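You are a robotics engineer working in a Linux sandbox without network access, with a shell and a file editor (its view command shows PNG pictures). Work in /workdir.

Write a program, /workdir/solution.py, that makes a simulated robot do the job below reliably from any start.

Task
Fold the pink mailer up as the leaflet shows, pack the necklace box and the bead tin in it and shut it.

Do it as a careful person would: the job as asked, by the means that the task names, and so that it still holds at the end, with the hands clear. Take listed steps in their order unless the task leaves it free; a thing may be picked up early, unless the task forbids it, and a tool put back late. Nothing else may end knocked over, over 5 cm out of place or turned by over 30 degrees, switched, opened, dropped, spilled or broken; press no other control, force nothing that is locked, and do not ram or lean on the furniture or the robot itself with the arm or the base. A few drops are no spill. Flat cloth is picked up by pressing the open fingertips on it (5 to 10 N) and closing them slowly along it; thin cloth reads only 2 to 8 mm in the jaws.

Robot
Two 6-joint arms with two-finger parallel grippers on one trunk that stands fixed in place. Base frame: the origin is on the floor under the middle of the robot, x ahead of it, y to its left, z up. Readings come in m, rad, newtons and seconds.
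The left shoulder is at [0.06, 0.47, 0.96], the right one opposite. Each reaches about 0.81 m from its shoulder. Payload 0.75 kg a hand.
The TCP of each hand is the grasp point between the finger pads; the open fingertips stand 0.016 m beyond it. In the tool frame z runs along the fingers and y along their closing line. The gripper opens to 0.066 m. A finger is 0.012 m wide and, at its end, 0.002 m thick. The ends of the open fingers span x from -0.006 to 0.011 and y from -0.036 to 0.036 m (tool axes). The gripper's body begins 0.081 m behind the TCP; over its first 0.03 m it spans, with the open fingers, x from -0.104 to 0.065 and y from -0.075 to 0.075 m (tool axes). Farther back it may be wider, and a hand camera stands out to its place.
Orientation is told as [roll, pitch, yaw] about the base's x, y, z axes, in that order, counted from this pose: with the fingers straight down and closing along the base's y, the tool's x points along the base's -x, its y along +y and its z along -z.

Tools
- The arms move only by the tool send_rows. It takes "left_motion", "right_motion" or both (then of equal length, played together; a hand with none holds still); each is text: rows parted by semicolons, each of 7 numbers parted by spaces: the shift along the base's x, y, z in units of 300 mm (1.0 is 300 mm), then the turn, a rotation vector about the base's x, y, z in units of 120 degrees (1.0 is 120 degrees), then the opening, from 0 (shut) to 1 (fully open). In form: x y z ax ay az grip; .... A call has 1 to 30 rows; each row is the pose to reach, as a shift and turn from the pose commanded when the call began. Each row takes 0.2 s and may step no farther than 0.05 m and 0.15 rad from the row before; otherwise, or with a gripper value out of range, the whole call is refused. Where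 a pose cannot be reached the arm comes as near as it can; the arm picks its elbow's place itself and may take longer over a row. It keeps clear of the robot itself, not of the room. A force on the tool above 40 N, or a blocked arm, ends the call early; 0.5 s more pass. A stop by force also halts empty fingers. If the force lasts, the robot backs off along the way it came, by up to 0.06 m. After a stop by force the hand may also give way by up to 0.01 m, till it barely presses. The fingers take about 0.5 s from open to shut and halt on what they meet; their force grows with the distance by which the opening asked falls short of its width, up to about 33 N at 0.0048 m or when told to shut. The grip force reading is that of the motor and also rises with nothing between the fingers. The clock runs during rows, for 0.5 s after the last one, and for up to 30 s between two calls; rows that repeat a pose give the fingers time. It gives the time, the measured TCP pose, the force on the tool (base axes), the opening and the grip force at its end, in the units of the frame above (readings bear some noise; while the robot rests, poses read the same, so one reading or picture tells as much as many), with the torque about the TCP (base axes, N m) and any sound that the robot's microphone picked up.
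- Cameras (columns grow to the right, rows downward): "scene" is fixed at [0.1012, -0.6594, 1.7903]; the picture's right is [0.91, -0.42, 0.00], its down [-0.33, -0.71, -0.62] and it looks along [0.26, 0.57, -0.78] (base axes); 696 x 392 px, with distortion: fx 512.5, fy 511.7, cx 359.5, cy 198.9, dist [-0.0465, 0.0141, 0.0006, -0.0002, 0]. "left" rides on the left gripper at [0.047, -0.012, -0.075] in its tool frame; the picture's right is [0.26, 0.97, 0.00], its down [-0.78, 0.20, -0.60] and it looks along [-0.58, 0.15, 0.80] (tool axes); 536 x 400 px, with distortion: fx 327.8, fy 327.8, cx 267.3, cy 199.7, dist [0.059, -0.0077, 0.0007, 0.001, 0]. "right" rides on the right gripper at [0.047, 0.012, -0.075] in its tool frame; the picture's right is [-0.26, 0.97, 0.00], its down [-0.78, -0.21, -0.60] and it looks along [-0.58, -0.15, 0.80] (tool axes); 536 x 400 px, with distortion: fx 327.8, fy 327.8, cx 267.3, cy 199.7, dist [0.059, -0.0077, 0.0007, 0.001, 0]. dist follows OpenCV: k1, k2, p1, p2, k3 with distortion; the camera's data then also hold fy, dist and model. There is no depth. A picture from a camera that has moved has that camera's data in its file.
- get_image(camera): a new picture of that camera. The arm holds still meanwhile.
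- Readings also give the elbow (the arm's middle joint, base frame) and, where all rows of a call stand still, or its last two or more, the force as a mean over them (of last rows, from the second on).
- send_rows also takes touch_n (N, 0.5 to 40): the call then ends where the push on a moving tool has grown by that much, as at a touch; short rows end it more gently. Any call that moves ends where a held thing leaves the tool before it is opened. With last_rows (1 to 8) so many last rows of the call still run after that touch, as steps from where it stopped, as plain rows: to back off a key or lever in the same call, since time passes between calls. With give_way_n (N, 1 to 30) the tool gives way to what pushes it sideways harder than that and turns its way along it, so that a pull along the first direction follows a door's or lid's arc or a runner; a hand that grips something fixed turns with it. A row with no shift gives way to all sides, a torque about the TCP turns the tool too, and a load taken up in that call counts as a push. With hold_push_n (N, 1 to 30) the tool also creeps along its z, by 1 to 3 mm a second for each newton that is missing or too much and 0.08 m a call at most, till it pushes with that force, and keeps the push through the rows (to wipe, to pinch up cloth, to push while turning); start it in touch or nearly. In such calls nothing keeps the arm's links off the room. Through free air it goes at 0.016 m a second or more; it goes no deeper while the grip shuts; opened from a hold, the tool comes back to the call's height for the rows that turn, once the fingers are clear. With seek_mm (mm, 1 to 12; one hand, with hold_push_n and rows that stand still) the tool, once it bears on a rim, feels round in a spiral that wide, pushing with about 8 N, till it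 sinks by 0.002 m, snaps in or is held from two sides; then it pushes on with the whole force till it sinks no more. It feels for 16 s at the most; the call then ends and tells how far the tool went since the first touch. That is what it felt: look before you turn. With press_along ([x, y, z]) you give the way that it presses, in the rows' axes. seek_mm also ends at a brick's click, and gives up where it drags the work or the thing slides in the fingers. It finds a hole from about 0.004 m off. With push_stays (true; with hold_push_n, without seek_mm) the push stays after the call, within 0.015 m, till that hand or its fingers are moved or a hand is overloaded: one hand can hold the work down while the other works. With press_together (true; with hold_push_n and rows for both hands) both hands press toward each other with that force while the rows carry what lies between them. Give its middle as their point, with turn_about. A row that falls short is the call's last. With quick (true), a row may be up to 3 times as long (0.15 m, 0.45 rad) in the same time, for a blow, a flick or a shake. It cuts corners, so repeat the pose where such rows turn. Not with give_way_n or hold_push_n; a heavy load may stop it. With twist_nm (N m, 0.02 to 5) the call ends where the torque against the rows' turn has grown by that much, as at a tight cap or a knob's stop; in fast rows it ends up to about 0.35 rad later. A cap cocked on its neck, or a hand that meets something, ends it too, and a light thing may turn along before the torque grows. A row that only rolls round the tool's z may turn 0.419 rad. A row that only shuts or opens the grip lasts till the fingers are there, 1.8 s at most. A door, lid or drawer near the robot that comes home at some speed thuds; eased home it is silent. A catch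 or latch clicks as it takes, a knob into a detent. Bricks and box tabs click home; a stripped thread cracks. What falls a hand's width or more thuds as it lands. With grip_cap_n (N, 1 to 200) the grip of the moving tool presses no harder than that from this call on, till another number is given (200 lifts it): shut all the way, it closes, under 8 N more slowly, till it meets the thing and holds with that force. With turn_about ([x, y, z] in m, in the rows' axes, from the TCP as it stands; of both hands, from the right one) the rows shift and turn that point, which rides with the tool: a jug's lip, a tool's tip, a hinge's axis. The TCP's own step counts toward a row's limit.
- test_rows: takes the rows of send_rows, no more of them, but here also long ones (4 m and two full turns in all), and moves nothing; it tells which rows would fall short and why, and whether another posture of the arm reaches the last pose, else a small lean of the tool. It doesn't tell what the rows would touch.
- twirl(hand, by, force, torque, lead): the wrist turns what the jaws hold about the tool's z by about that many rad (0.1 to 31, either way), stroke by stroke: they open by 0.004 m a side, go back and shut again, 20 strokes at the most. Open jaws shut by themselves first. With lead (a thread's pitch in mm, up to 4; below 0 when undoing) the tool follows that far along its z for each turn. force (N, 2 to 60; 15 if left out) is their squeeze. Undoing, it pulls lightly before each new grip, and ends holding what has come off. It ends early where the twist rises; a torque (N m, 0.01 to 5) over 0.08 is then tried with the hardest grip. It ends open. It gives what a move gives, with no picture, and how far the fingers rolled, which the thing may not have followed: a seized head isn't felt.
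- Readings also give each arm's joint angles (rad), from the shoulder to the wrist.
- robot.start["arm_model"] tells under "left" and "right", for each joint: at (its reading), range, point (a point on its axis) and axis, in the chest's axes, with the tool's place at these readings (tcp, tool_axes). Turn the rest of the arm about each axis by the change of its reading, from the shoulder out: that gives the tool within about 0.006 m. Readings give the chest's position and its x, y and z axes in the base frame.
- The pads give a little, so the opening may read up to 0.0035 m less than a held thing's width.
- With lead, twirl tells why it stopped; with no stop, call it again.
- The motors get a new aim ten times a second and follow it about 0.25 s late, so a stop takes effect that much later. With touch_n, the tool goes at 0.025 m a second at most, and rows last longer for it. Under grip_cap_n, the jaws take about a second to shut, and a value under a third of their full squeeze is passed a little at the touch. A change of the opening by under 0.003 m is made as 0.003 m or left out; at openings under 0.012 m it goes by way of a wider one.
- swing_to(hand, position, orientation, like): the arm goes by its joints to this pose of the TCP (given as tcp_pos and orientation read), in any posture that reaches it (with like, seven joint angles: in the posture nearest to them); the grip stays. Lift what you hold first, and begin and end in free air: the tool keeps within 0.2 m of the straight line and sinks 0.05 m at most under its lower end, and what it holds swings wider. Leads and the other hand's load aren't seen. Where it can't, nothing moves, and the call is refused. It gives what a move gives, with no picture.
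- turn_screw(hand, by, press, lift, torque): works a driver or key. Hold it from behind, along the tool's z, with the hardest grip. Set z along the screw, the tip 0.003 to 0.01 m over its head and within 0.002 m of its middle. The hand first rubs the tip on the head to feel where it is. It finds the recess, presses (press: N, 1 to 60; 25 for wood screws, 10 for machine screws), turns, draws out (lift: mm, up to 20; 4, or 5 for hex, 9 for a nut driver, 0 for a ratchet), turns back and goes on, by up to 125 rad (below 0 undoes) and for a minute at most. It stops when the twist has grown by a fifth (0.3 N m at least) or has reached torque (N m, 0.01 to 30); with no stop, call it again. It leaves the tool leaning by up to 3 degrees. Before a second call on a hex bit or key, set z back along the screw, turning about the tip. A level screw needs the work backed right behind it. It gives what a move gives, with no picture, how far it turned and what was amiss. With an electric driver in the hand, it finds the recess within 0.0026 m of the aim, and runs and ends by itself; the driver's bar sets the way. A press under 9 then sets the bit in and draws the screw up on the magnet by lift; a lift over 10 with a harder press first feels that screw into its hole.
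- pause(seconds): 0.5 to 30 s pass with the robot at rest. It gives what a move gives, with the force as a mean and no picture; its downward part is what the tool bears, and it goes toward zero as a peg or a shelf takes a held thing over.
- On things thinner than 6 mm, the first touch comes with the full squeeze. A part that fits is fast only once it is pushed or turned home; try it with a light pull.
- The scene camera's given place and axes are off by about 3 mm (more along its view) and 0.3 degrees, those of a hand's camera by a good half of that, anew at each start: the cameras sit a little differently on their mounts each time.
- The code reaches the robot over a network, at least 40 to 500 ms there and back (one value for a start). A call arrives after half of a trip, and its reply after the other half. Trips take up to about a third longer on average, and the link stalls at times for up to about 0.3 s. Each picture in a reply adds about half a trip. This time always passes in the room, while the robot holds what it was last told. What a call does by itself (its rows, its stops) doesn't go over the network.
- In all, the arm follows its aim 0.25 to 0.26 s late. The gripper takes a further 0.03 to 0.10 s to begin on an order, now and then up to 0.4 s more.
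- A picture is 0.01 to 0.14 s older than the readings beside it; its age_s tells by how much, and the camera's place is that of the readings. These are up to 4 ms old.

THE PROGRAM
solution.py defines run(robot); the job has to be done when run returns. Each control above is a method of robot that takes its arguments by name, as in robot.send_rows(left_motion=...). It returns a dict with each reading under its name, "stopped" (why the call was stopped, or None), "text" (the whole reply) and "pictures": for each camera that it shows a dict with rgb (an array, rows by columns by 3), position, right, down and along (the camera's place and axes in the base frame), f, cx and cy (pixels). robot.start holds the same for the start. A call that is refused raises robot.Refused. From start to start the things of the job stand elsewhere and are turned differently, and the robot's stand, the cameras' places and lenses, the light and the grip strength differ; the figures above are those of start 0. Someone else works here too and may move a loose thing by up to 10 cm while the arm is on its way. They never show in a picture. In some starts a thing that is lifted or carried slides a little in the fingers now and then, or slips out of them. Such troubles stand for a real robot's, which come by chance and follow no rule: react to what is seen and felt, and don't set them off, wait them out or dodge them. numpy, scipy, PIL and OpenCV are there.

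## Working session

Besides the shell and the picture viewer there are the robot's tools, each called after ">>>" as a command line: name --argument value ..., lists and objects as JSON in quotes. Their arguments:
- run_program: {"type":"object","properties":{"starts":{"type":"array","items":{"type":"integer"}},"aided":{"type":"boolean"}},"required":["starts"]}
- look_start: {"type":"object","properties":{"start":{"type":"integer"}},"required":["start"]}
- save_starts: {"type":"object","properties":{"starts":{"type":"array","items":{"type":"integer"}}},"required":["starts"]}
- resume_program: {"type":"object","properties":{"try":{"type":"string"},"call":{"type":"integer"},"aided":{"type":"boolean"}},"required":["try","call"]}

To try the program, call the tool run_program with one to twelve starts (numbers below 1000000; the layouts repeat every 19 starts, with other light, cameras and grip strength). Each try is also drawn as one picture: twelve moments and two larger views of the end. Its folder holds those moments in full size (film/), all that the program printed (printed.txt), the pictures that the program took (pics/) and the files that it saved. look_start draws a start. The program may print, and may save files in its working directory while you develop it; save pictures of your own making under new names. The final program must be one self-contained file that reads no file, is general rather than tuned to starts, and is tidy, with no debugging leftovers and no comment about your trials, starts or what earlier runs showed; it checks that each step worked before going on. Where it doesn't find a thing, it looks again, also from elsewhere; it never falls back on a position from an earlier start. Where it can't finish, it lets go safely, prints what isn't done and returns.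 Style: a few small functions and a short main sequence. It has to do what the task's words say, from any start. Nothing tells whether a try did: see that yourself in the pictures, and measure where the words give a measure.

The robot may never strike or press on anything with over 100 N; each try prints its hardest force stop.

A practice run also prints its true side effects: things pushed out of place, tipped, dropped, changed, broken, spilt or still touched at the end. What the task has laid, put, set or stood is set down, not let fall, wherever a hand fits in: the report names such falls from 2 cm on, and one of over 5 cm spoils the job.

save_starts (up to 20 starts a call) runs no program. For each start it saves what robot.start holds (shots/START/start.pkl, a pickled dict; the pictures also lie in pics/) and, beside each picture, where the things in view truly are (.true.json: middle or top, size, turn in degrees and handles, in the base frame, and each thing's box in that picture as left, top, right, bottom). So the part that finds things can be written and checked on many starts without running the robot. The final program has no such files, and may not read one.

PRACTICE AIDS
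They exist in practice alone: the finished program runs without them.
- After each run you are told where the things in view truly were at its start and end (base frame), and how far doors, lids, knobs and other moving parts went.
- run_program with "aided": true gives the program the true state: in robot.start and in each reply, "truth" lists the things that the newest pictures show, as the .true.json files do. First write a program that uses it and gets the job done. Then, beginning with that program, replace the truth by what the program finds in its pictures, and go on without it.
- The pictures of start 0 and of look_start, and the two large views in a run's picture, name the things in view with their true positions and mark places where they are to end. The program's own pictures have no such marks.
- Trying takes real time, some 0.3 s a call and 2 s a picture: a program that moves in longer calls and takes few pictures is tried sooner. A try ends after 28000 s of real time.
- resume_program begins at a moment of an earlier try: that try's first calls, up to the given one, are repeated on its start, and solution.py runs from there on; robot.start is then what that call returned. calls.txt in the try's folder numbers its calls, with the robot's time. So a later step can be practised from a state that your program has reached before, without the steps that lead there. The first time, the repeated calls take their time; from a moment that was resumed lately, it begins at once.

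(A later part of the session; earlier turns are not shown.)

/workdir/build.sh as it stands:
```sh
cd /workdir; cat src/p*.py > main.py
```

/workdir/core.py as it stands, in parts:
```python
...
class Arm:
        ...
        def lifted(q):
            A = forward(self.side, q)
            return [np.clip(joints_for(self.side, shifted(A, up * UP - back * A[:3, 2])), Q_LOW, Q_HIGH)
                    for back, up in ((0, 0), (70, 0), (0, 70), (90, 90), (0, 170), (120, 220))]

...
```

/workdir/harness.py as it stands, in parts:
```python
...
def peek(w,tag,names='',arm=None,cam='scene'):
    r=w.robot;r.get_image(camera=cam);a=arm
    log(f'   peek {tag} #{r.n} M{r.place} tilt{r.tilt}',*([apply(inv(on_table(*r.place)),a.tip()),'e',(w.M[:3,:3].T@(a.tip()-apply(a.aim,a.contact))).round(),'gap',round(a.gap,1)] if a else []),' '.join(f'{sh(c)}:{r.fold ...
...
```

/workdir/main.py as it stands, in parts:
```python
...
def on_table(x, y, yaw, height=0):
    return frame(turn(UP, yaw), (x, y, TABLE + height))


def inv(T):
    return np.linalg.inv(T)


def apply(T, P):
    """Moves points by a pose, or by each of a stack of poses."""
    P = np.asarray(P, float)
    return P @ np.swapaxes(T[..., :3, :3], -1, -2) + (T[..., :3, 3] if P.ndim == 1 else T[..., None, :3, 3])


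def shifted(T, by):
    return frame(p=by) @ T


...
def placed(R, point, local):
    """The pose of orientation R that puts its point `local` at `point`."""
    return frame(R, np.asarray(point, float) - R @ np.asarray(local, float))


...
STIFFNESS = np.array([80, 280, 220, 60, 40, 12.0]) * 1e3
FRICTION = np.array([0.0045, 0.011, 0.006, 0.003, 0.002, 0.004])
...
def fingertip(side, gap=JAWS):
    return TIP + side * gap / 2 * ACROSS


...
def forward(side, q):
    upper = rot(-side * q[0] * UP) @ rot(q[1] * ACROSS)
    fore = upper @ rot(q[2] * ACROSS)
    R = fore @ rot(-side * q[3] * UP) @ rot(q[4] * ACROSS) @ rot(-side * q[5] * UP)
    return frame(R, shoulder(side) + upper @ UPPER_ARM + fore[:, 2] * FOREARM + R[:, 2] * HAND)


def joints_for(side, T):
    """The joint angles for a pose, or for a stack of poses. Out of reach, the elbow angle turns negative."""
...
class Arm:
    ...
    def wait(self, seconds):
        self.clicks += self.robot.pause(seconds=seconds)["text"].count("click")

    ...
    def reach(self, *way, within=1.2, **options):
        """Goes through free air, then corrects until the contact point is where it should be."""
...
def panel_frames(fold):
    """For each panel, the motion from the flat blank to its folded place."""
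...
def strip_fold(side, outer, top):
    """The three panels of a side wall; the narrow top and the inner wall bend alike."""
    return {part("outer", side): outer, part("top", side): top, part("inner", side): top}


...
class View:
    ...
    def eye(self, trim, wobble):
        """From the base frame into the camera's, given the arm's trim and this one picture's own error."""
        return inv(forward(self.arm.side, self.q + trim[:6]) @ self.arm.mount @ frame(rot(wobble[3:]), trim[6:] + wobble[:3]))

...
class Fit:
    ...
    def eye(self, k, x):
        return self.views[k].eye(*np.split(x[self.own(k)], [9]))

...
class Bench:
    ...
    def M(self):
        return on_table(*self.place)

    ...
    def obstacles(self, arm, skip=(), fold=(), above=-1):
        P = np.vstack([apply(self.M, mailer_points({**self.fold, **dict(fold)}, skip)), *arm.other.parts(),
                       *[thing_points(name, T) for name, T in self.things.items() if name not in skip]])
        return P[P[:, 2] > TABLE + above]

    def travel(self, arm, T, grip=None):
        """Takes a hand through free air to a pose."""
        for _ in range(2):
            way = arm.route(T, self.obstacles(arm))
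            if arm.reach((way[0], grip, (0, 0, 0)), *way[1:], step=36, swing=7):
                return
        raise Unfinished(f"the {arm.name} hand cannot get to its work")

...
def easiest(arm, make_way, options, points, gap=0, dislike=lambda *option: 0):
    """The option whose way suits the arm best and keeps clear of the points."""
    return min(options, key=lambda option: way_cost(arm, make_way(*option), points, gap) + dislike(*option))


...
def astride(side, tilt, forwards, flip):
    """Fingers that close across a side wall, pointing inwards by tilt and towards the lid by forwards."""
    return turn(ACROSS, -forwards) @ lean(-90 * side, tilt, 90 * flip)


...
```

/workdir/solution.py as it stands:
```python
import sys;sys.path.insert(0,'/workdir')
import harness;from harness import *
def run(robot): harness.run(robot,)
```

```bash
cd /workdir && sed -n 330,601p src/p5_work.py
```

```text
        forwards = 27 + end * np.interp(angle, (w.fold[wall], 96), (-6, 6))
        at = apply(panel_frames({wall: angle, ear: 90})[ear], (94.5 * end, 130, CARD / 2))
        return w.M @ placed(astride(LEFT, 0, forwards, 1), at, TIP)

    def pull(_):
        arm.contact = TIP
        w.approach(arm, on_ear(w.fold[wall]), 0.6)
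        arm.set_grip(0)
        arm.go(on_ear(96), step=4)
        arm.go(on_ear(90))
        arm.let_go(0.6, 50)
        w.fold[wall] = 88.0
        w.look(arm, wall, ear)

    arm, wall, ear = w.left, WALL[end], ear_of(end, LEFT)
    repeat(f"the {wall} wall is not upright", lambda: w.fold[wall] > 84, pull)


# ------------------------------------------------------------------ side walls

def raise_side(w, side):
    """Takes the flat strip of a side wall by its edge and swings it up, as far as the arm reaches."""
    def handle(outer_angle, bend, degrees, flip):
        return on_card(w.panel(inner, strip_fold(side, outer_angle, bend / 2)), (0, 211 * side), slant(degrees, FRONT, side), flip)

    def way(peak, first_bend, *grasp):
        return [handle(angle, np.interp(angle, (0, 55), (first_bend, 6)), *grasp) for angle in np.linspace(0, peak, 7)]

    arm, (outer, top, inner) = w.arm[side], strip_fold(side, 0, 0)
    repeat("a side wall is not lifted", lambda: edge_height(w, inner, (0, 229 * side)) > 12,
           lambda _: pry(w, arm, inner, (0, 229 * side), strip_fold(side, 12, 20)), 5)
    option = easiest(arm, way, product((85, 74, 64), (45, 55), (0, 12, 24, 36), (1, -1)), w.obstacles(arm, [outer, top, inner], above=5),
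                     dislike=lambda peak, first_bend, degrees, flip: (first_bend + degrees / 2 - peak) / 4)
    grip_from_under(w, arm, inner, (0, 229 * side), lambda: way(*option)[0], option[-1])
    arm.set_grip(0)
    if arm.gap > 1:
        poses = way(*option)
        arm.go(*poses[1:], step=10)
        arm.wait(7)
        arm.go(poses[-2], poses[-3], step=10)
        w.fold.update(strip_fold(side, 0.6 * option[0], 10))
    arm.let_go(0.7, 60)
    w.look(arm, outer, top, inner, views=1)


def roll_way(w, side, forwards, flip):
    """One fingertip pushes the strip upright and rolls it in; the other comes down outside, and they close."""
    def behind(outer, top):
        return apply(panel_frames(strip_fold(side, outer, top))[part("inner", side)], (0, 210 * side, 0))[1:] * (side, 1)

    # each key: v and z of the inner fingertip, tilt, share of the lean towards the lid, gap
    keys = [(245, 60, 38, 0, 0), (205, 48, 38, 0, 0)]
    keys += [(*behind(outer, top), *rest) for outer, top, *rest in (
        (20, 25, 38, 0.15, 0), (45, 25, 32, 0.4, 15), (68, 27, 25, 0.65, 40), (88, 32, 16, 1, 66), (90, 42, 10, 1, 66),
        (90, 50, 8, 1, 60), (90, 58, 5, 1, 55), (90, 66, 2, 1, 48), (90, 72, 0, 1, 41))]
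    keys += [(101 - gap, z, 0, 1, gap) for gap, z in ((38, 22), (34, 12), (26, 10), (18, 9), (11, 9))]
    return [(w.M @ placed(astride(side, tilt, share * forwards, flip), (0, v * side, z), fingertip(-flip, gap)), gap / JAWS)
            for v, z, tilt, share, gap in keys]


def roll_in(w, side):
    """Rolls the raised strip in over the ears, and slides down it with a light pinch to draw its tabs into their slots."""
    arm, strip = w.arm[side], strip_fold(side, 90, 90)
    arm.contact = TIP
    points = w.obstacles(arm, [*strip, ear_of(BACK, side), ear_of(FRONT, side)], above=70)
    forwards, flip = easiest(arm, lambda *option: roll_way(w, side, *option), product((24, 28, 34, 40), (1, -1)), points, 30)
    way = roll_way(w, side, forwards, flip)
    w.travel(arm, *way[0])
    arm.go(*way[1:5], step=8)
    arm.learn_lag()
    arm.go(*way[5:7], step=8)
    arm.learn_lag()
    arm.go(*way[7:11], step=4)
    arm.go(*way[11:], (way[-1][0], 0), step=3)
    high, low = [w.M @ placed(astride(side, 0, forwards, flip), (0, 95 * side, z), TIP) for z in (42, 8)]
    arm.set_grip(0.3)
    arm.reach(high, within=2)
    arm.set_grip(0, grip_cap_n=11)
    arm.go(low, step=3)
    arm.let_go(0.45, 95)
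    w.fold.update(strip)
    w.look(arm, *strip)


def press_top(w, side, force):
    """Lays the flank of the shut fingers on the wall's top and presses it level."""
    def way(u, forwards, flip):
        return [w.M @ placed(astride(side, 30, forwards, flip), (u, 83 * side, z), TIP) for z in (90, 68, 54)]

    arm = w.arm[side]
    arm.contact = TIP
    points = w.obstacles(arm, list(strip_fold(side, 0, 0)), above=70)
    above, near, low = way(*easiest(arm, way, product((0, -15), (0, 15, 30), (1, -1)), points))
    w.travel(arm, above, 0)
    arm.reach(near)
    arm.go(low, step=3)
    arm.bear(force)
    arm.wait(4)
    arm.let_go(by=40)


def fold_side_wall(w, side, once_raised=lambda: None):
    arm, (outer, top, inner), name = w.arm[side], strip_fold(side, 0, 0), HAND_NAME[side]
    arm.clicks = 0
    repeat(f"the {name} wall is not raised", lambda: w.fold[outer] > 28, lambda _: raise_side(w, side))
    once_raised()
    repeat(f"the {name} wall is not rolled in", lambda: arm.clicks or w.fold[outer] > 80 and w.fold[top] + w.fold[inner] > 160,
           lambda _: roll_in(w, side), 3)
    press_top(w, side, 18)
    repeat(f"the {name} wall's tabs have not clicked", lambda: arm.clicks, lambda attempt: press_top(w, side, 22 + 3 * attempt), 3)


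# ------------------------------------------------------------------ packing

SPOT = {BOX: (5, -29), TIN: (10, 33)}


def is_packed(w, name):
    a, b, _ = SIZE[name]
    return (np.abs(apply(inv(w.M), w.things[name][:3, 3])[:2]) < (64 - a / 2, 90 - b / 2)).all()


def pack_once(w, name):
    def way(grasp_turn, spot_turn, tilt, roll):
        grasp = placed(lean(0, tilt, roll), (2, 0, 6), TIP)
        A, B = w.things[name] @ frame(turn(UP, grasp_turn)) @ grasp, w.M @ frame(turn(UP, spot_turn), (*SPOT[name], CARD)) @ grasp
        return [A, *[shifted(blend(A, B, t), 80 * UP) for t in np.linspace(0, 1, 6)], B]

    def plan():
        turns = ((0, 180), (0,)) if name == BOX else (range(0, 360, 30), (-30, 0, 20, 40))
        return way(*easiest(arm, way, product(*turns, (14, 20, 26, 32), (0, 180)), w.obstacles(arm, [name, BOARD], above=15), 58,
                            lambda grasp_turn, spot_turn, tilt, roll: tilt / 20))

    arm = w.right
    arm.contact = TIP
    w.travel(arm, shifted(plan()[0], 55 * UP), 1)
    if not w.notice(View(arm), name, w.where(name), 25):
        return
    grasp, *across, spot = plan()
    w.travel(arm, shifted(grasp, 25 * UP))
    arm.reach(grasp)
    arm.set_grip(0, grip_cap_n=12)
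    if arm.gap > 40:
        arm.reach(*across)
    if arm.gap > 40:
        arm.reach(shifted(spot, 15 * UP), step=10)
        arm.go(shifted(spot, -2 * UP), step=4)
        w.things[name] = spot @ inv(grasp) @ w.things[name]
    arm.set_grip(min(1, (arm.gap + 8) / JAWS), grip_cap_n=200)
    arm.go(shifted(arm.aim, 80 * UP), step=10)


def pack(w, name):
    def attempt(_):
        pack_once(w, name)
        w.find(name, w.where(name), (w.where(BOARD) + w.place[:2]) / 2, w.where(BOARD))

    w.find(name, w.where(BOARD))
    repeat(f"the {name} is not packed", lambda: is_packed(w, name), attempt, 5)


# ------------------------------------------------------------------ flap, wings and lid

def swing_by_grip(w, arm, name, make_pose, options, peak, skip):
    """Grips a panel of the upright lid and swings it about its crease."""
    def way(*option):
        return [make_pose(angle, *option) for angle in np.linspace(w.fold[name], peak, 11)]

    arm.contact = TIP
    poses = way(*easiest(arm, lambda *option: way(*option)[::2], options, w.obstacles(arm, skip, above=20)))
    w.approach(arm, poses[0], 0.6, 60)
    arm.set_grip(0)
    if arm.gap > 1:
        arm.go(*poses[1:])
        arm.wait(10)
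        arm.go(*poses[-2:5:-1])
        w.fold[name] += 0.6 * (peak - w.fold[name])
    arm.let_go(0.5, 65)


def fold_flap(w):
    def on_flap(angle, degrees, flip):
        return on_card(w.panel("flap", {"flap": angle, "lid": w.fold["lid"] - 4}), (278, 68), slant(degrees, BACK, LEFT), flip)

    def bend(_):
        swing_by_grip(w, w.left, "flap", on_flap, product((0, 15, 30), (1, -1)), 145, ["flap", "lid", "left_wing"])
        w.fold["left_wing"] = -12.0
        w.look(w.left, "flap", "lid", "left_wing")

    repeat("the flap is not folded", lambda: w.fold["flap"] > 70, bend, 3)


def crimp_way(w, side, peak, tilt, roll):
    """One finger sweeps the wing round while the other passes behind the lid; at the end they squeeze the fold."""
    way = []
    for angle in np.linspace(w.fold[part("wing", side)] - 18, peak, 13):
        c, s = np.cos(np.radians(angle)), np.sin(np.radians(angle))
        ahead = 30 * s + np.interp(angle, (0, 90, 150), (-6, 0, 3))
        behind = min(ahead, np.interp(angle, (120, peak), (-8, 0)))
        at = apply(w.panel("lid"), (157, side * (86.7 + 30 * c + 2 * s), (ahead + behind) / 2))
        way.append((placed(w.M[:3, :3] @ lean(-90 * side, tilt, roll), at, TIP), (ahead - behind) / JAWS))
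    return way


def fold_wing(w, side):
    """Twists a wing clear over the side wall, with the lid held back, then crimps it far over."""
    def on_wing(angle, u, degrees, flip):
        lid = np.interp(angle - w.fold[wing], (0, 15), (w.fold["lid"], -6))
        return on_card(w.panel(wing, {wing: angle, "lid": lid}), (u, 121 * side), slant(degrees, BACK, side), flip)

    def twist(_):
        swing_by_grip(w, arm, wing, on_wing, product((175, 195), (10, 25, 40, 55), (1, -1)), 70, [wing])
        w.look(arm, wing, "lid", views=1)

    def crimp(attempt):
        repeat(f"the {wing} is not turned in", lambda: w.fold[wing] > 28, twist, 3)
        option = easiest(arm, lambda *option: crimp_way(w, side, 155, *option)[::4], product((45, 55, 65, 75), (0, 180)),
                         w.obstacles(arm, [wing, "lid"], above=20), 30, lambda tilt, roll: -tilt / 3)
        way = crimp_way(w, side, 155 + 4 * attempt, *option)
        w.approach(arm, *way[0])
        for k in range(1, len(way), 4):
            arm.go(*way[k:k + 4], step=6)
            arm.learn_lag()
        arm.wait(10)
        arm.go(*way[-2:4:-1], backed(way[5][0], 60), step=10)
        w.fold[wing] = 90.0
        w.look(arm, wing, "lid", "flap")

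    arm, wing = w.arm[side], part("wing", side)
    repeat(f"the {wing} is not folded", lambda: w.fold[wing] > 83, crimp, 3)


def wedge_way(w, flip):
    """The jaws sit astride the fold between lid and flap, close it to a wedge and take it down into the box."""
    way, lid, flap = [], w.fold["lid"], w.fold["flap"]
    keys = [(lid, angle, 28) for angle in np.linspace(flap, 120, 5)]
    for lid, flap, depth in keys + [(angle, 120, np.interp(angle, (60, 78), (28, 23))) for angle in np.linspace(lid, 78, 9)[1:]]:
        fold = {"back": 90, "lid": lid, "flap": flap}
        a, ridge = apply(w.panel("lid", fold), [(244 - depth, 0, 0), (244, 0, 0)])
        b = apply(w.panel("flap", fold), (244 + depth, 0, 0))
        y, z = flip * unit(b - a), unit((a + b) / 2 - ridge)
        way.append((placed(np.array([np.cross(y, z), y, z]).T, (a + b) / 2, TIP), min(1, np.linalg.norm(b - a) / JAWS)))
    return way


def on_lid(w, flip, angle, tilt, gap):
    """One fingertip on the lid near its front, the other ahead of the box."""
    R = max((lean(0, tilt, roll) for roll in (90, -90)), key=lambda R: -flip * R[0, 1])
    at = apply(w.panel("lid", {"back": 90, "lid": angle}), (216, 0, 0))
    return placed(w.M[:3, :3] @ R, at, fingertip(-flip, gap)), gap / JAWS


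def shut_lid(w):
    def shut(_):
        flip, = easiest(arm, lambda flip: wedge_way(w, flip), [(1,), (-1,)], w.obstacles(arm, ["flap", "lid", "left_wing", "right_wing"], above=20))
        if w.fold["lid"] < 66:
            way = wedge_way(w, flip)
            w.approach(arm, way[0][0], 1, 50)
            arm.go(*way, step=8)
            arm.go(*[on_lid(w, flip, *key) for key in ((78, 32, 36), (79, 22, 46), (80, 15, 58))], step=4, swing=3)
        else:
            w.approach(arm, *on_lid(w, flip, w.fold["lid"] - 5, 15, 60))
        arm.go(*[on_lid(w, flip, angle, 15, 60) for angle in (85, 90, 94)], step=4)
        arm.go((arm.aim, None, -8 * UP))
        arm.wait(12)
        arm.let_go()
        w.fold.update(lid=90.0, flap=90.0)
        w.look(arm, "lid", "flap")

    arm = w.left
    arm.contact = TIP
    repeat("the lid is not shut", lambda: w.fold["lid"] > 86, shut, 3)
```

```bash
cd /workdir && cat harness.py go.sh sm.sh calls.py
```

```text
"""Development harness: runs main.py with logging against the truth, saved states and optional truth override."""
import sys,os,pickle,time,traceback,shutil,glob,copy
import numpy as np
import main as m
from main import *
np.set_printoptions(precision=1,suppress=True,linewidth=220)
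NAME={'back wall':'back','front wall':'front','lid':'lid','tuck flap':'flap'}
for a in('left','right'): NAME.update({f'{a} {x}':f'{a}_{y}' for x,y in(('back ear','back_ear'),('front ear','front_ear'),('outer wall','outer'),('wall top','top'),('inner wall','inner'),('lid wing','wing'))})
def sh(n): return n.replace('left_','L').replace('right_','R').replace('front_ear','fe').replace('back_ear','be').replace('outer','o').replace('inner','i').replace('top','t').replace('wing','w')
OUT=None
def log(*a):
    print(*a,file=OUT,flush=True)
class Rec:
    def __init__(s,robot):
        s.r=robot;s.start=robot.start;s.n=0;s.t=0;s.fold={};s.when={};s.place=None;s.things={};s.tilt=0;s.f=open('calls.pkl','wb');s.take(robot.start)
    def take(s,r):
        s.t=r.get('time',s.t)
        if not r.get('pictures'): return
        for t in r.get('truth',[]):
            n=t['name']
            if n=='pink mailer': s.place=np.array([t['centre'][0]*1e3,t['centre'][1]*1e3,(t['yaw']+270)%360-180]);s.tilt=t['tilt'];s.when['M']=s.n
            elif n[12:] in NAME: s.fold[NAME[n[12:]]]=t['now'];s.when[NAME[n[12:]]]=s.n
            elif n in(BOX,TIN,'blue bead board'):
                k=BOARD if 'board' in n else n;s.things[k]=on_table(t['centre'][0]*1e3,t['centre'][1]*1e3,t['yaw']+90,t['foot_top_z'][0]*1e3-TABLE);s.when[k]=s.n
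    def __getattr__(s,name):
        if name=='Refused': return s.r.Refused
        def call(**kw):
            s.n+=1;r=getattr(s.r,name)(**kw);s.take(r)
            pickle.dump((s.n,name,kw,{k:v for k,v in r.items() if k not in('pictures','text')}),s.f);s.f.flush()
            ex=[l[:150] for l in r.get('text','').split('\n') if l and not l.startswith(('time','left_','right_','chest','left joints','right joints','stops so','truth'))]
            if ex and name!='get_image': log('   !!',s.n,ex)
            return r
        return call
def pack_view(v): return dict(side=v.arm.side,mount=v.arm.mount,lens=v.lens,q=v.q,sight=v.sight>.5)
class Obj: pass
def unpack_view(d):
    v=m.View.__new__(m.View);v.arm=Obj();v.arm.side=d['side'];v.arm.mount=d['mount'];v.lens=d['lens'];v.q=d['q'];v.sight=d['sight'].astype('f4');v.prepare();return v
def records(pattern,kind=None):
    for d in sorted(glob.glob(f'/workdir/runs/{pattern}/views.pkl') or glob.glob(f'/workdir/runs/{pattern}*/views.pkl')):
        f=open(d,'rb')
        while 1:
            try: r=pickle.load(f)
            except EOFError: break
            r['run']=d.split('/')[-2]
            if kind in(None,r['kind']): yield r
def save(w,name):
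    r=w.robot;d={k:v for k,v in w.__dict__.items() if k not in('robot','left','right','arm')}
    pickle.dump(dict(w=d,rec={k:getattr(r,k) for k in('n','fold','when','place','things')},**{a.name:{k:v for k,v in a.__dict__.items() if k not in('robot','other')} for a in(w.left,w.right)}),open(f'st_{name}.pkl','wb'))
def load(robot,run,name):
    d=pickle.load(open(sorted(glob.glob(f'/workdir/runs/{run}*/st_{name}.pkl'),key=len)[0],'rb'));w=m.Bench.__new__(m.Bench);w.__dict__.update(d['w']);w.robot=robot;robot.__dict__.update(d['rec'])
    for n in('left','right'):
        a=m.Arm.__new__(m.Arm);a.__dict__.update(d[n]);a.robot=robot;setattr(w,n,a)
    w.left.other,w.right.other=w.right,w.left;w.arm={LEFT:w.left,RIGHT:w.right};return w
FIX=[]
def hook(override,scene):
    vf=open('views.pkl','wb');measure,notice=m.Bench.measure,m.Bench.notice
    def my_measure(w,views,names=(),*a,**k):
        r=w.robot;rec=dict(kind='mailer',n=r.n,state=w.state,names=names,a=a,k=k,trim=w.trim,trim_cov=w.trim_cov,views=[pack_view(v) for v in views],extra={q:copy.copy(getattr(w,q,None)) for q in('doubt','things')})
        n0=getattr(views[0],'n',r.n);t=time.process_time();out=measure(w,views,names,*a,**k);t=time.process_time()-t
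        if r.place is not None:
            if scene and any(r.when.get(c,-1)<n0 for c in['M',*names]): r.get_image(camera='scene')
            fresh=[c for c in CREASES if r.when.get(c,-1)>=n0];rec.update(place=r.place.copy(),fold=dict(r.fold),fresh=fresh,tilt=r.tilt,got=w.state)
            e=w.place-r.place;bad=[c for c in fresh if abs(w.fold[c]-r.fold[c])>(6 if c in names and c[-3:]!='top' and c[-5:]!='inner' else 15)];far=np.abs(e).max()>10
            show=[c for c in CREASES if c in names and len(names)<9 or c in bad]
            log(f'   see #{r.n} {views[0].arm.name[0]}{len(views)} M{r.place[0]:.0f},{r.place[1]:.0f},{r.place[2]:.0f}'+(f' tilt{r.tilt}' if r.tilt else '')+(f' plan{(rec["state"][:3]-r.place).round()}' if np.abs(rec['state'][:3]-r.place).max()>4 else '')+f' e{e}'+'*'*int(far),' '.join(f'{sh(c)}:{r.fold.get(c,np.nan):.0f}{"" if c in fresh else "?"}({w.fold[c]:.0f}){"*"*(c in bad)}' for c in show),'' if out else 'AGAIN')
            if out and (far or bad): FIX.append(r.n)
            if override and out:
                if far: w.place=r.place.copy()
                w.fold.update({c:r.fold[c] for c in bad})
        else: log(f'   see #{r.n} {w.place}',' '.join(f'{sh(c)}:{w.fold[c]:.0f}' for c in names),getattr(w,'note',''))
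        pickle.dump(rec,vf);vf.flush();save(w,r.n);return out
    def my_notice(w,view,name,centre,radius):
        r=w.robot;rec=dict(kind='thing',n=r.n,view=pack_view(view),name=name,centre=centre,radius=radius,trim=w.trim,true=r.things.get(name),M=w.M);pickle.dump(rec,vf);vf.flush()
        ok=notice(w,view,name,centre,radius);T=r.things.get(name)
        log(f'   spot #{r.n} {name} {ok}',T[:3,3] if T is not None else '',*([w.things[name][:3,3]-T[:3,3],round((np.degrees(turn_between(T,w.things[name])[2])+90)%180-90)] if ok and T is not None else []))
        return ok
    m.Bench.measure,m.Bench.notice=my_measure,my_notice
    cal=m.Bench.calibrate
    def my_cal(w,views):
        r=w.robot;rec=dict(kind='calib',n=r.n,state=w.state,trim=w.trim,trim_cov=w.trim_cov,views=[pack_view(v) for v in views],place=r.place);pickle.dump(rec,vf);vf.flush()
        out=cal(w,views);log(f'   calib #{r.n} {out} M{r.place} e{w.place-r.place if r.place is not None else w.place}');return out
    m.Bench.calibrate=my_cal
    touched=m.Bench.touched
    def my_touched(w,arm,h): log(f'   touch {arm.name} miss {TABLE+h-arm.tip()[2]:.1f}');touched(w,arm,h)
    m.Bench.touched=my_touched
    init=m.View.__init__
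    def my_init(v,arm,*a,**k): init(v,arm,*a,**k);v.n=arm.robot.n
    m.View.__init__=my_init
def trace(names):
    for n in names:
        if not hasattr(m,n): continue
        def wrap(f,n):
            def g(w,*a,**k):
                log(f'{n} #{w.robot.n} t{w.robot.t:.0f}',*[getattr(x,'name',x) for x in a if isinstance(x,(str,int,tuple,m.Arm,np.ndarray))]);return f(w,*a,**k)
            return g
        setattr(m,n,wrap(getattr(m,n),n))
OPS='drag hold_flat pinch_wall carry pry raise_end_wall sweep_ear fold_ear square_wall raise_side roll_in press_top pack_once fold_flap swing_by_grip fold_wing shut_lid'.split()
def peek(w,tag,names='',arm=None,cam='scene'):
    r=w.robot;r.get_image(camera=cam);a=arm
    log(f'   peek {tag} #{r.n} M{r.place} tilt{r.tilt}',*([apply(inv(on_table(*r.place)),a.tip()),'e',(w.M[:3,:3].T@(a.tip()-apply(a.aim,a.contact))).round(),'gap',round(a.gap,1)] if a else []),' '.join(f'{sh(c)}:{r.fold.get(c,np.nan):.0f}{"" if r.when.get(c)==r.n else "?"}' for c in CREASES if sh(c) in names.split() or not names and abs(r.fold.get(c,0))>2))
m.peek=peek;m.log=log
def run(robot,first=0,last=99,resume=None,override=True,script=None,scene=True):
    global OUT
    OUT=open('dev.txt','w');shutil.copy('/workdir/main.py','main_used.py');t0=time.time();r=Rec(robot);hook(override,scene);trace(OPS)
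    w=load(r,*resume) if resume else m.Bench(r);name='script'
    try:
        if script: script(w)
        for k,(name,step) in list(enumerate(m.STEPS))[first:last+1]:
            save(w,f's{k}');log(f'== stage {k} {name} #{r.n} t{r.t:.0f} real{time.time()-t0:.0f}');step(w)
        save(w,'end');res='OK'
        if first<99 and last>=len(m.STEPS)-1: m.clear_hands(w)
    except (m.Unfinished,robot.Refused) as e: res=f'FAIL {name}: {str(e)[:200]}'
    except Exception: res='BUG '+traceback.format_exc()[-700:]
    log('== end',res,f'#{r.n} t{r.t:.0f} real{time.time()-t0:.0f}');print(res,f'#{r.n} t{r.t:.0f} real{time.time()-t0:.0f} fixes{FIX}')
    if r.place is not None: peek(w,'end')
# usage: sh go.sh 'kwargs' [file with a script(w)]
cd /workdir; sh build.sh
{ echo "import sys;sys.path.insert(0,'/workdir')"; echo "import harness;from harness import *"; [ -n "$2" ] && cat $2; echo "def run(robot): harness.run(robot,$1)"; } > solution.py
# sm.sh run [from-call]: compact trace
grep -v "touch \|^== stage 0" /workdir/runs/$1/dev.txt | awk -v n=${2:-0} '{ if (match($0,/#[0-9]+/)) c=substr($0,RSTART+1,RLENGTH-1)+0; if (c>=n) print }' | sed 's/stopped in row \([0-9]*\) (\([a-z]*\) hand): the force on the tool passed its limit at/\2 stop r\1/; s/(the readings are from.*//; s/  */ /g; s/\[ /[/g; s/ t[0-9]* / /' | cut -c1-${3:-170}
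"""calls.py run a b: tool tip (true estimate) after each call"""
import sys,glob,pickle
from main import *
np.set_printoptions(precision=1,suppress=True,linewidth=220)
d=sorted(glob.glob(f"runs/{sys.argv[1]}*"),key=len)[0];a,b=map(int,sys.argv[2:4]);f=open(d+'/calls.pkl','rb')
S=sorted((int(p.split('_')[-1][:-4]),p) for p in glob.glob(d+'/st_[0-9]*.pkl'));st=pickle.load(open(([p for n,p in S if n<=a] or [S[0][1]])[-1],'rb'));M=on_table(*st['rec']['place'])
while 1:
    try:n,name,kw,r=pickle.load(f)
    except EOFError:break
    if a<=n<=b:
        h='left' if 'left_motion' in kw else 'right' if 'right_motion' in kw else None
        if not h: print(n,name,kw);continue
        s=1 if h=='left' else -1;R=frame(Rotation.from_euler('xyz',r[h+'_orientation']).as_matrix()@DOWN_TOOL,np.array(r[h+'_tcp_pos'])*1e3);T=forward(s,joints_for(s,R)+st[h]['offset']);g=r[h+'_finger_gap']*1e3
        print(n,h[0],kw[h+'_motion'].count(';')+1,apply(inv(M)@T,fingertip(1,g)),apply(inv(M)@T,fingertip(-1,g)),round(g,1),r[h+'_wrist_force'],(r['stopped'] or '')[:30],'z',(M[:3,:3].T@T[:3,2]*10).round())
```

```bash
cd /workdir && sh sm.sh 062_start2 0 150 | head -50; ls runs/062_start2 | head -30; ls runs/062_start2/pics | wc -l
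```

```text
 calib #3 True M[378. 106. 23.] e[-5.1 -4.6 -0.9]
 calib #52 True M[378. 106. 23.] e[0.3 0.7 0.4]
 spot #55 board True [331. -220. 740.] [1. 5. 0.] 2
 spot #57 board True [331. -220. 740.] [1. 2. 0.] 2
== stage 1 the back wall #57 real90
drag #57 (320, 130, 0)
 see #67 l1 M314,168,12 plan[2. 14. -12.] e[0.2 1.1 1. ] AGAIN
 see #70 l2 M314,168,12 e[0.1 1. 1. ] 
 see #82 l1 M316,133,6 plan[2. 13. -6.] e[-1.3 0.3 0.3] 
 see #95 l1 M327,149,1 plan[-5. 4. -1.] e[-0.5 0.1 1. ] 
hold_flat #95 25
 see #104 l1 M328,151,1 e[-1. -0. 1.] 
raise_end_wall #104 1
pry #104 left left_back_ear (80, 152)
 see #124 l1 M329,149,1 e[0.6 0.1 0.7] Lbe:-0(0) AGAIN
 see #127 l2 M329,149,1 e[-0.1 0.2 0.6] Lbe:-0(-0) 
pry #127 left left_back_ear (80, 152)
 see #145 l1 M331,149,0 e[-0.4 -0.6 1. ] Lbe:-0(8)* 
pry #145 left left_back_ear (80, 152)
 see #167 l1 M333,148,0 e[-0.8 -0.3 0.7] Lbe:0(0) AGAIN
 see #170 l2 M333,148,0 e[-1.4 -0.1 0.6] Lbe:0(-0) 
pry #170 left left_back_ear (80, 152)
 see #186 l1 M335,148,-1 e[1.8 1. 1.2] Lbe:-0(0) AGAIN
 see #189 l2 M335,148,-1 e[0.6 0.8 1.1] Lbe:-0(0) 
pry #189 left left_back_ear (80, 152)
 see #208 l1 M336,148,-1 e[1.4 0.4 0.8] Lbe:-0(0) AGAIN
 see #212 l2 M336,148,-1 e[1. 0.7 0.9] Lbe:-0(0) 
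== end FAIL the back wall: the back wall's ear is not lifted #212 real534
 peek end #213 M[336. 148. -1.] tilt0 
calls.pkl
calls.txt
dev.txt
film
film.png
main_used.py
pics
printed.txt
solution.py
st_104.pkl
st_124.pkl
st_127.pkl
st_145.pkl
st_167.pkl
st_170.pkl
st_186.pkl
st_189.pkl
st_208.pkl
st_212.pkl
st_67.pkl
st_70.pkl
st_82.pkl
st_95.pkl
st_s0.pkl
st_s1.pkl
views.pkl
62
```

```bash
cd /workdir && python3 calls.py 062_start2 104 145
```

```text
104 get_image {'camera': 'left'}
105 l 24 [ 75.6 160.2  33.4] [76.7 96.7 50.5] 65.8 [-0.6, -0.3, 3.3]  z [ -0.  -3. -10.]
106 l 1 [ 76.3 161.8  33.5] [77.1 98.3 50.5] 65.8 [7.4, -3.6, -5.3]  z [ -0.  -3. -10.]
107 l 1 [ 76.3 162.   35.5] [77.7 98.5 52.4] 65.8 [7.7, -2.0, -5.4]  z [  0.  -3. -10.]
108 l 1 [ 76.1 158.6   9.5] [76.8 95.1 26.8] 65.8 [1.6, 0.0, 4.0]  z [  0.  -3. -10.]
109 l 1 [ 76.3 159.4   7.2] [77.2 95.8 24. ] 65.8 [-7.5, 3.6, 2.5]  z [  0.  -3. -10.]
110 l 4 [ 79.7 158.    1. ] [80.6 94.4 18.2] 65.9 [-6.1, 4.1, 12.0]  z [  0.  -3. -10.]
111 l 5 [ 80.  154.2   1.1] [82.1 90.4 17.9] 66.0 [-7.0, 8.7, 7.5]  z [  0.  -3. -10.]
112 l 8 [ 79.3 152.8   2.9] [81.2 89.  19.6] 66.0 [0.2, 4.8, -6.5]  z [  0.  -3. -10.]
113 l 2 [ 82.7 151.2   0.9] [84.8 87.5 17.9] 66.0 [-9.5, 10.9, 13.1]  z [  0.  -3. -10.]
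114 l 15 [ 83.3 150.8   5.8] [85.3 87.1 22.7] 66.0 [5.7, 3.6, -6.6]  z [  0.  -3. -10.]
115 l 4 [ 83.1 150.4   9.9] [85.  86.6 26.8] 66.0 [4.8, 3.7, -6.7]  z [  0.  -3. -10.]
116 l 13 [ 76.6 133.7  32.4] [77.7 70.1 49.4] 65.8 [0.2, 1.3, -6.8]  z [  0.  -3. -10.]
117 pause {'seconds': 3}
118 l 5 [ 76.6 165.9  32.4] [ 77.6 102.4  49.6] 65.8 [8.2, -4.7, -4.8]  z [  0.  -3. -10.]
119 l 30 [ 43.2 146.7 146.2] [-19.8 159.8 132.7] 65.8 [7.3, -5.1, -1.5]  z [  2.  -1. -10.]
120 l 1 [ 43.2 146.9 146.2] [-19.8 160.1 132.6] 65.8 [7.5, -3.3, -1.6]  z [  2.  -1. -10.]
121 l 1 [ 41.4 146.2 143.2] [-21.7 159.6 130.2] 65.8 [0.0, -1.9, 4.4]  z [  2.  -1. -10.]
122 l 1 [ 41.6 147.  142.7] [-21.6 160.1 129.9] 65.8 [-6.3, 3.9, -0.1]  z [  2.  -1. -10.]
123 l 1 [ 44.2 148.4 144. ] [-18.9 161.4 130.6] 65.8 [-2.3, 1.6, -3.7]  z [  2.  -1. -10.]
124 get_image {'camera': 'left'}
125 l 12 [ 60.6  65.1 160.8] [ -4.8  57.8 162.4] 65.8 [-6.9, 8.0, 0.0]  z [-1.  4. -9.]
126 l 1 [ 60.5  65.8 161.7] [ -4.9  58.8 163.5] 65.8 [-5.7, 6.4, -2.4]  z [-1.  4. -9.]
127 get_image {'camera': 'left'}
128 l 22 [ 79.4 159.6  35.5] [79.7 96.1 52.6] 65.8 [1.5, -1.5, 4.2]  z [  0.  -3. -10.]
129 l 1 [ 78.4 160.1   6. ] [79.6 96.5 22.8] 65.8 [-0.9, 2.0, 3.6]  z [ -0.  -3. -10.]
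130 l 1 [ 80.6 156.7   8. ] [80.8 93.1 24.9] 65.8 [-1.3, 0.4, -5.5]  z [  0.  -3. -10.]
131 l 1 [ 80.6 155.6   8.7] [81.1 92.1 26. ] 65.8 [7.6, -3.9, -6.8]  z [  0.  -3. -10.]
132 l 1 [ 77.  156.9   8. ] [77.7 93.3 25.1] 65.8 [4.8, -3.5, -2.3]  z [ -0.  -3. -10.]
133 l 4 [ 78.3 157.    1.1] [78.9 93.6 18.3] 65.7 [-3.2, 0.8, 14.3]  z [  0.  -3. -10.]
134 l 5 [ 80.2 151.1   1.1] [81.9 87.3 17.8] 66.0 [-8.2, 9.0, 7.6]  z [ -0.  -3. -10.]
135 l 8 [ 80.7 150.8   2.6] [82.  87.  19.2] 66.0 [0.8, 5.1, -7.4]  z [ -0.  -3. -10.]
136 l 2 [ 82.9 149.9   1.1] [84.3 86.1 17.9] 66.0 [-6.1, 10.1, 8.6]  z [  0.  -3. -10.]
137 l 15 [ 83.5 149.5   5.2] [85.1 85.7 21.8] 66.0 [3.0, 5.6, -7.3]  z [  0.  -3. -10.]
138 l 4 [ 83.5 149.    8.8] [85.2 85.1 25.4] 66.0 [2.2, 5.2, -6.7]  z [  0.  -3. -10.]
139 l 13 [ 79.3 131.9  33.3] [80.  68.4 50.3] 65.8 [-1.3, 2.2, -6.1]  z [ -0.  -3. -10.]
140 pause {'seconds': 3}
141 l 5 [ 79.5 166.1  34.4] [ 80.4 102.6  51.6] 65.8 [8.0, -5.0, -4.5]  z [  0.  -3. -10.]
142 l 28 [ 57.3  94.6 165.8] [ -6.5 110.8 162.9] 65.8 [-0.3, 1.4, -5.3]  z [  1.   2. -10.]
143 l 1 [ 58.3  91.6 165.1] [ -5.4 107.8 162.1] 65.8 [-2.1, -0.1, 1.4]  z [  1.   2. -10.]
144 l 1 [ 57.6  95.1 162.7] [ -6.2 111.  160.2] 65.8 [0.4, -0.8, 3.9]  z [  1.   2. -10.]
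145 get_image {'camera': 'left'}
```

```bash
cd /workdir
cat > x/pry1.py <<'E'
def script(w):
    arm=w.left;name='left_back_ear';edge=np.array([80,152,0.]);out=np.array([0,1,0.]);side=1;lifted={name:40}
    def tip_at(p, flip): return w.M @ placed(astride(side, 15, 0, flip), p, fingertip(flip))
    def move(outside, height, step): arm.go(tip_at(edge + outside * out + height * UP, flip), step=step)
    flip, = easiest(arm, lambda flip: [tip_at(edge, flip)], [(1,), (-1,)], w.obstacles(arm, above=5), JAWS)
    arm.contact = fingertip(flip)
    w.travel(arm, tip_at(edge + 8 * out + 35 * UP, flip), 1)
    arm.reach(tip_at(edge + 6 * out + 8 * UP, flip), within=1.5)
    move(6, -3, 3)
    floor = arm.tip()[2] - TABLE
    for outside, height, step in ((-7, -1.5, 3), (-7, 2.3, 0.5), (-10, -2, 3), (-10, 4, 0.4), (-10, 8, 1)):
        move(outside, floor + height, step);peek(w,f'{outside},{height}','Lbe back',arm)
    arc = [panel_frames({k: t * angle for k, angle in lifted.items()})[name] for t in np.linspace(0.25, 1, 7)]
    for F in arc:
        arm.go(tip_at(apply(F, edge - 9 * out + 0.5 * UP) + floor * UP, flip), step=3);peek(w,'arc','Lbe back',arm)
E
sh go.sh 'first=99,resume=("062_start2","104"),script=script' x/pry1.py
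```

```text
(no output)
```

>>> resume_program --try "062_start2" --call 104 --aided true

```text
start 2: the program ran to its end; ended at 230 s after 31 calls; force stops 0; side effects: order box right inner is still touched; picture: runs/063_start2/film.png
truly, at the start (base frame, m): pink mailer middle [0.378, 0.106, 0.741], turned -67.0 degrees; necklace box middle [0.356, -0.25, 0.758], turned -136.0 degrees; pink mailer inside top [0.382, 0.107, 0.743], turned -67.0 degrees; bead tin middle [0.289, -0.171, 0.757], turned 40.0 degrees; pink mailer front wall middle [0.293, 0.07, 0.741], turned to 0.0 degrees (shut 90.0, open 0.0); pink mailer left outer wall middle [0.328, 0.226, 0.741], turned to 0.0 degrees (shut 90.0, open 0.0); pink mailer left front ear middle [0.247, 0.184, 0.741], turned to -0.0 degrees (shut 90.0, open 0.0); pink mailer left wall top middle [0.315, 0.258, 0.741], turned to 0.0 degrees (shut 90.0, open 0.0); pink mailer back wall middle [0.464, 0.142, 0.741], turned to -0.0 degrees (shut 90.0, open 0.0); pink mailer left back ear middle [0.416, 0.254, 0.741], turned to 0.0 degrees (shut 90.0, open 0.0); pink mailer left inner wall middle [0.302, 0.29, 0.741], turned to 0.0 degrees (shut 90.0, open 0.0); blue bead board middle [0.331, -0.22, 0.744], turned -140.0 degrees; pink mailer right front ear middle [0.341, -0.042, 0.741], turned to -0.0 degrees (shut 90.0, open 0.0); pink mailer right outer wall middle [0.428, -0.014, 0.741], turned to 0.0 degrees (shut 90.0, open 0.0); pink mailer right inner wall middle [0.455, -0.078, 0.741], turned to 0.0 degrees (shut 90.0, open 0.0); pink mailer right wall top middle [0.442, -0.046, 0.741], turned to 0.0 degrees (shut 90.0, open 0.0)
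truly, at the end (base frame, m): pink mailer middle [0.329, 0.149, 0.741], turned -89.0 degrees; necklace box middle [0.356, -0.251, 0.758], turned -136.0 degrees; pink mailer inside top [0.333, 0.149, 0.743], turned -89.0 degrees; bead tin middle [0.29, -0.171, 0.757], turned 40.0 degrees; pink mailer right inner wall middle [0.332, -0.05, 0.741], turned to 0.1 degrees (shut 90.0, open 0.0); pink mailer right wall top middle [0.332, -0.016, 0.741], turned to -0.1 degrees (shut 90.0, open 0.0); pink mailer left back ear middle [0.419, 0.273, 0.742], turned to 0.0 degrees (shut 90.0, open 0.0); pink mailer right outer wall middle [0.331, 0.019, 0.742], turned to 0.0 degrees (shut 90.0, open 0.0); pink mailer left outer wall middle [0.327, 0.279, 0.742], turned to 0.0 degrees (shut 90.0, open 0.0); pink mailer right back ear middle [0.423, 0.028, 0.742], turned to 0.0 degrees (shut 90.0, open 0.0); pink mailer left wall top middle [0.326, 0.314, 0.742], turned to -0.0 degrees (shut 90.0, open 0.0); pink mailer left lid wing middle [0.513, 0.263, 0.742], turned to 0.1 degrees (shut 90.0, open 0.0); pink mailer back wall middle [0.422, 0.151, 0.742], turned to 0.0 degrees (shut 90.0, open 0.0); pink mailer left inner wall middle [0.326, 0.348, 0.742], turned to 0.0 degrees (shut 90.0, open 0.0); pink mailer right front ear middle [0.239, 0.025, 0.742], turned to 0.0 degrees (shut 90.0, open 0.0); pink mailer lid middle [0.514, 0.152, 0.742], turned to -0.0 degrees (shut 90.0, open 0.0)
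truly, parts that move: pink mailer front wall turns from 90 (shut) to 0 (open) degrees: 0 at the start, 0 to 0 on the way, 0 at the end; pink mailer left outer wall turns from 90 (shut) to 0 (open) degrees: 0 at the start, 0 to 0.1 on the way, 0 at the end; pink mailer left front ear turns from 90 (shut) to 0 (open) degrees: -0 at the start, -0 to -0 on the way, 0 at the end; pink mailer left wall top turns from 90 (shut) to 0 (open) degrees: 0 at the start, -0.1 to 0 on the way, -0 at the end; pink mailer back wall turns from 90 (shut) to 0 (open) degrees: -0 at the start, -0 to -0 on the way, 0 at the end; pink mailer left back ear turns from 90 (shut) to 0 (open) degrees: 0 at the start, 0 to 8.7 on the way, 0 at the end; pink mailer left inner wall turns from 90 (shut) to 0 (open) degrees: 0 at the start, 0 to 0.1 on the way, 0 at the end; pink mailer right front ear turns from 90 (shut) to 0 (open) degrees: -0 at the start, -0 to -0 on the way, 0 at the end
OK #134 t230 real51 fixes[]
```

```bash
cd /workdir && cat runs/063_start2/dev.txt | cut -c1-150
```

```text
   peek -7,-1.5 #112 M[328. 151.   1.] tilt0 [ 78.2 155.5   1.2] e [2. 9. 2.] gap 66.0 back:-0 Lbe:0
   peek -7,2.3 #114 M[328. 150.   1.] tilt0 [ 79.3 153.4   1.8] e [ 3.  6. -2.] gap 66.0 back:-0 Lbe:0
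   peek -10,-2 #116 M[330. 150.   1.] tilt0 [ 80.7 152.2   1.3] e [6. 8. 2.] gap 66.0 back:-0 Lbe:-0
   peek -10,4 #118 M[330. 150.   1.] tilt0 [ 80.4 151.9   4.2] e [ 6.  7. -1.] gap 66.0 back:-0 Lbe:3
   peek -10,8 #120 M[330. 150.   1.] tilt0 [ 80.5 151.7   9.2] e [6. 7. 0.] gap 66.0 back:-0 Lbe:8
   peek arc #122 M[329. 149.   1.] tilt0 [ 80.7 152.3  10. ] e [5. 6. 0.] gap 66.0 back:0 Lbe:9
   peek arc #124 M[329. 149.   1.] tilt0 [ 74.5 144.1  13.4] e [-1. -1. -1.] gap 65.8 back:0 Lbe:0
   peek arc #126 M[329. 149.   1.] tilt0 [ 74.6 143.2  16.9] e [-1. -1. -1.] gap 65.8 back:0 Lbe:0
   peek arc #128 M[329. 149.   1.] tilt0 [ 75.8 142.2  21.9] e [ 0.  0. -0.] gap 65.8 back:0 Lbe:0
   peek arc #130 M[329. 149.   1.] tilt0 [ 75.1 140.6  24.6] e [-1.  0. -1.] gap 65.8 back:0 Lbe:0
   peek arc #132 M[329. 149.   1.] tilt0 [ 74.2 138.   28.6] e [-2. -0. -1.] gap 65.8 back:0 Lbe:0
   peek arc #134 M[329. 149.   1.] tilt0 [ 74.6 135.9  31.9] e [-1.  0. -1.] gap 65.8 back:0 Lbe:0
== end OK #134 t230 real51
   peek end #135 M[329. 149.   1.] tilt0 
```

```bash
cd /workdir && cat > t.py <<'E'
from main import *
np.set_printoptions(precision=2,suppress=True)
def C(side,T,contact):
    q=joints_for(side,T);here,*moved=[apply(forward(side,q+s),contact) for s in np.eye(7,6,-1)*1e-6];J=(np.array(moved)-here)/1e-6
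    return J.T@np.diag(1/STIFFNESS)@J,J,q
for nm,M,side,p in(('back ear',on_table(328,151,1),1,(80,152,0)),('front ear',on_table(410,140,-3),1,(-80,152,0)),('Lstrip',on_table(410,140,-3),1,(0,229,0)),('Rstrip',on_table(300,130,12),-1,(0,-229,0))):
  for flip in(1,-1):
    T=M@placed(astride(side,15,0,flip),p,fingertip(flip));c,J,q=C(side,T,fingertip(flip));c=M[:3,:3].T@c@M[:3,:3]
    print(nm,flip,q,'\n',c,'\n f for e=(6,7,0):',inv(c)@[6,7*side,0],' f for (0,9,0)',inv(c)@[0,9*side,0],'fric mm',np.abs((J*FRICTION[:,None])@M[:3,:3]).sum(0))
E
python3 t.py
```

```text
back ear 1 [0.39 0.5  2.   0.44 0.59 0.04] 
 [[ 2.57  0.36  0.61]
 [ 0.36  1.89 -0.3 ]
 [ 0.61 -0.3   0.68]] 
 f for e=(6,7,0): [ 1.95  3.28 -0.29]  f for (0,9,0) [-1.74  5.72  4.03] fric mm [6.17 3.97 5.38]
back ear -1 [ 0.39  0.48  2.03  0.45  0.57 -3.11] 
 [[ 2.57  0.33  0.66]
 [ 0.33  1.86 -0.3 ]
 [ 0.66 -0.3   0.69]] 
 f for e=(6,7,0): [ 2.02  3.31 -0.48]  f for (0,9,0) [-1.89  5.88  4.39] fric mm [6.17 3.98 5.4 ]
front ear 1 [ 0.49  0.39  2.22  0.54  0.48 -0.04] 
 [[ 2.55  0.2   0.51]
 [ 0.2   1.42 -0.27]
 [ 0.51 -0.27  0.5 ]] 
 f for e=(6,7,0): [1.8  4.83 0.82]  f for (0,9,0) [-1.85  7.8   6.17] fric mm [6.13 3.85 4.6 ]
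front ear -1 [0.5  0.38 2.25 0.55 0.46 3.1 ] 
 [[ 2.55  0.19  0.56]
 [ 0.19  1.4  -0.28]
 [ 0.56 -0.28  0.5 ]] 
 f for e=(6,7,0): [1.87 4.87 0.6 ]  f for (0,9,0) [-2.06  8.03  6.73] fric mm [6.12 3.89 4.61]
Lstrip 1 [ 0.21  0.49  2.    0.44  0.65 -0.19] 
 [[ 2.38  0.43  0.61]
 [ 0.43  2.04 -0.14]
 [ 0.61 -0.14  0.66]] 
 f for e=(6,7,0): [ 2.45  2.8  -1.67]  f for (0,9,0) [-1.55  4.92  2.53] fric mm [6.02 2.94 5.27]
Lstrip -1 [0.21 0.48 2.03 0.45 0.63 2.94] 
 [[ 2.38  0.42  0.67]
 [ 0.42  2.01 -0.14]
 [ 0.67 -0.14  0.66]] 
 f for e=(6,7,0): [ 2.59  2.8  -2.04]  f for (0,9,0) [-1.65  5.01  2.71] fric mm [6.03 2.94 5.28]
Rstrip 1 [ 0.88  0.67  1.64  0.32  0.69 -2.7 ] 
 [[ 2.93 -0.63  0.7 ]
 [-0.63  2.45  0.57]
 [ 0.7   0.57  1.07]] 
 f for e=(6,7,0): [ 1.36 -2.63  0.52]  f for (0,9,0) [-2.11 -5.19  4.16] fric mm [6.01 5.26 6.71]
Rstrip -1 [0.87 0.69 1.61 0.32 0.71 0.44] 
 [[ 2.93 -0.67  0.65]
 [-0.67  2.47  0.55]
 [ 0.65  0.55  1.06]] 
 f for e=(6,7,0): [ 1.34 -2.59  0.53]  f for (0,9,0) [-2.   -5.04  3.86] fric mm [6.02 5.23 6.69]
```

```bash
cd /workdir && cat > x/pry1.py <<'E'
def pry2(w,arm,name,edge,lifted,F=8,show=''):
    out, edge = np.array([*PANELS[name][1], 0]), np.array([*edge, 0.]);side=out[1]
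    def tip_at(p, flip): return w.M @ placed(astride(side, 15, 0, flip), p, fingertip(flip))
    flip, = easiest(arm, lambda flip: [tip_at(edge, flip)], [(1,), (-1,)], w.obstacles(arm, above=5), JAWS)
    arm.contact = fingertip(flip);O=w.M[:3,:3]@out
    w.travel(arm, tip_at(edge + 8 * out + 35 * UP, flip), 1)
    arm.reach(tip_at(edge + 6 * out + 8 * UP, flip), within=1.5)
    arm.go(tip_at(edge + 6*out -3 * UP, flip), step=3)
    floor = arm.tip()[2] - TABLE;peek(w,'touch',show,arm)
    arm.go((tip_at(edge + floor*UP, flip),None,-2*UP),(tip_at(edge + floor*UP, flip),None,-2*UP-F*O),step=2);peek(w,'in',show,arm)
    d=arm.tip()-apply(arm.aim,arm.contact);d[2]=0
    arm.go((shifted(arm.aim,d),None,-F*O));peek(w,'re',show,arm)
    A=arm.aim
    arm.go(shifted(A,4*UP),step=.5);peek(w,'4',show,arm)
    arc = [panel_frames({k: t * angle for k, angle in lifted.items()})[name] for t in np.linspace(0.2, 1, 9)]
    way=[(shifted(A,w.M[:3,:3]@(apply(T,edge)-edge)),None,-F*w.M[:3,:3]@T[:3,:3]@out) for T in arc]
    for k in range(0,9,3):
        arm.go(*way[k:k+3],step=3);peek(w,'arc',show,arm)
    arm.wait(3)
    arm.go((arm.aim,None,(0,0,0)),shifted(arm.aim, 35 * O), step=8);peek(w,'off',show,arm)
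def script(w):
    pry2(w,w.left,'left_back_ear',(80,152),{'left_back_ear':40},8,'Lbe back')
    w.fold['left_back_ear']=15
    pry2(w,w.left,'left_inner',(0,229),strip_fold(1,12,20),8,'Lo Lt Li')
E
sh go.sh 'first=99,resume=("062_start2","104"),script=script' x/pry1.py
```

```text
(no output)
```

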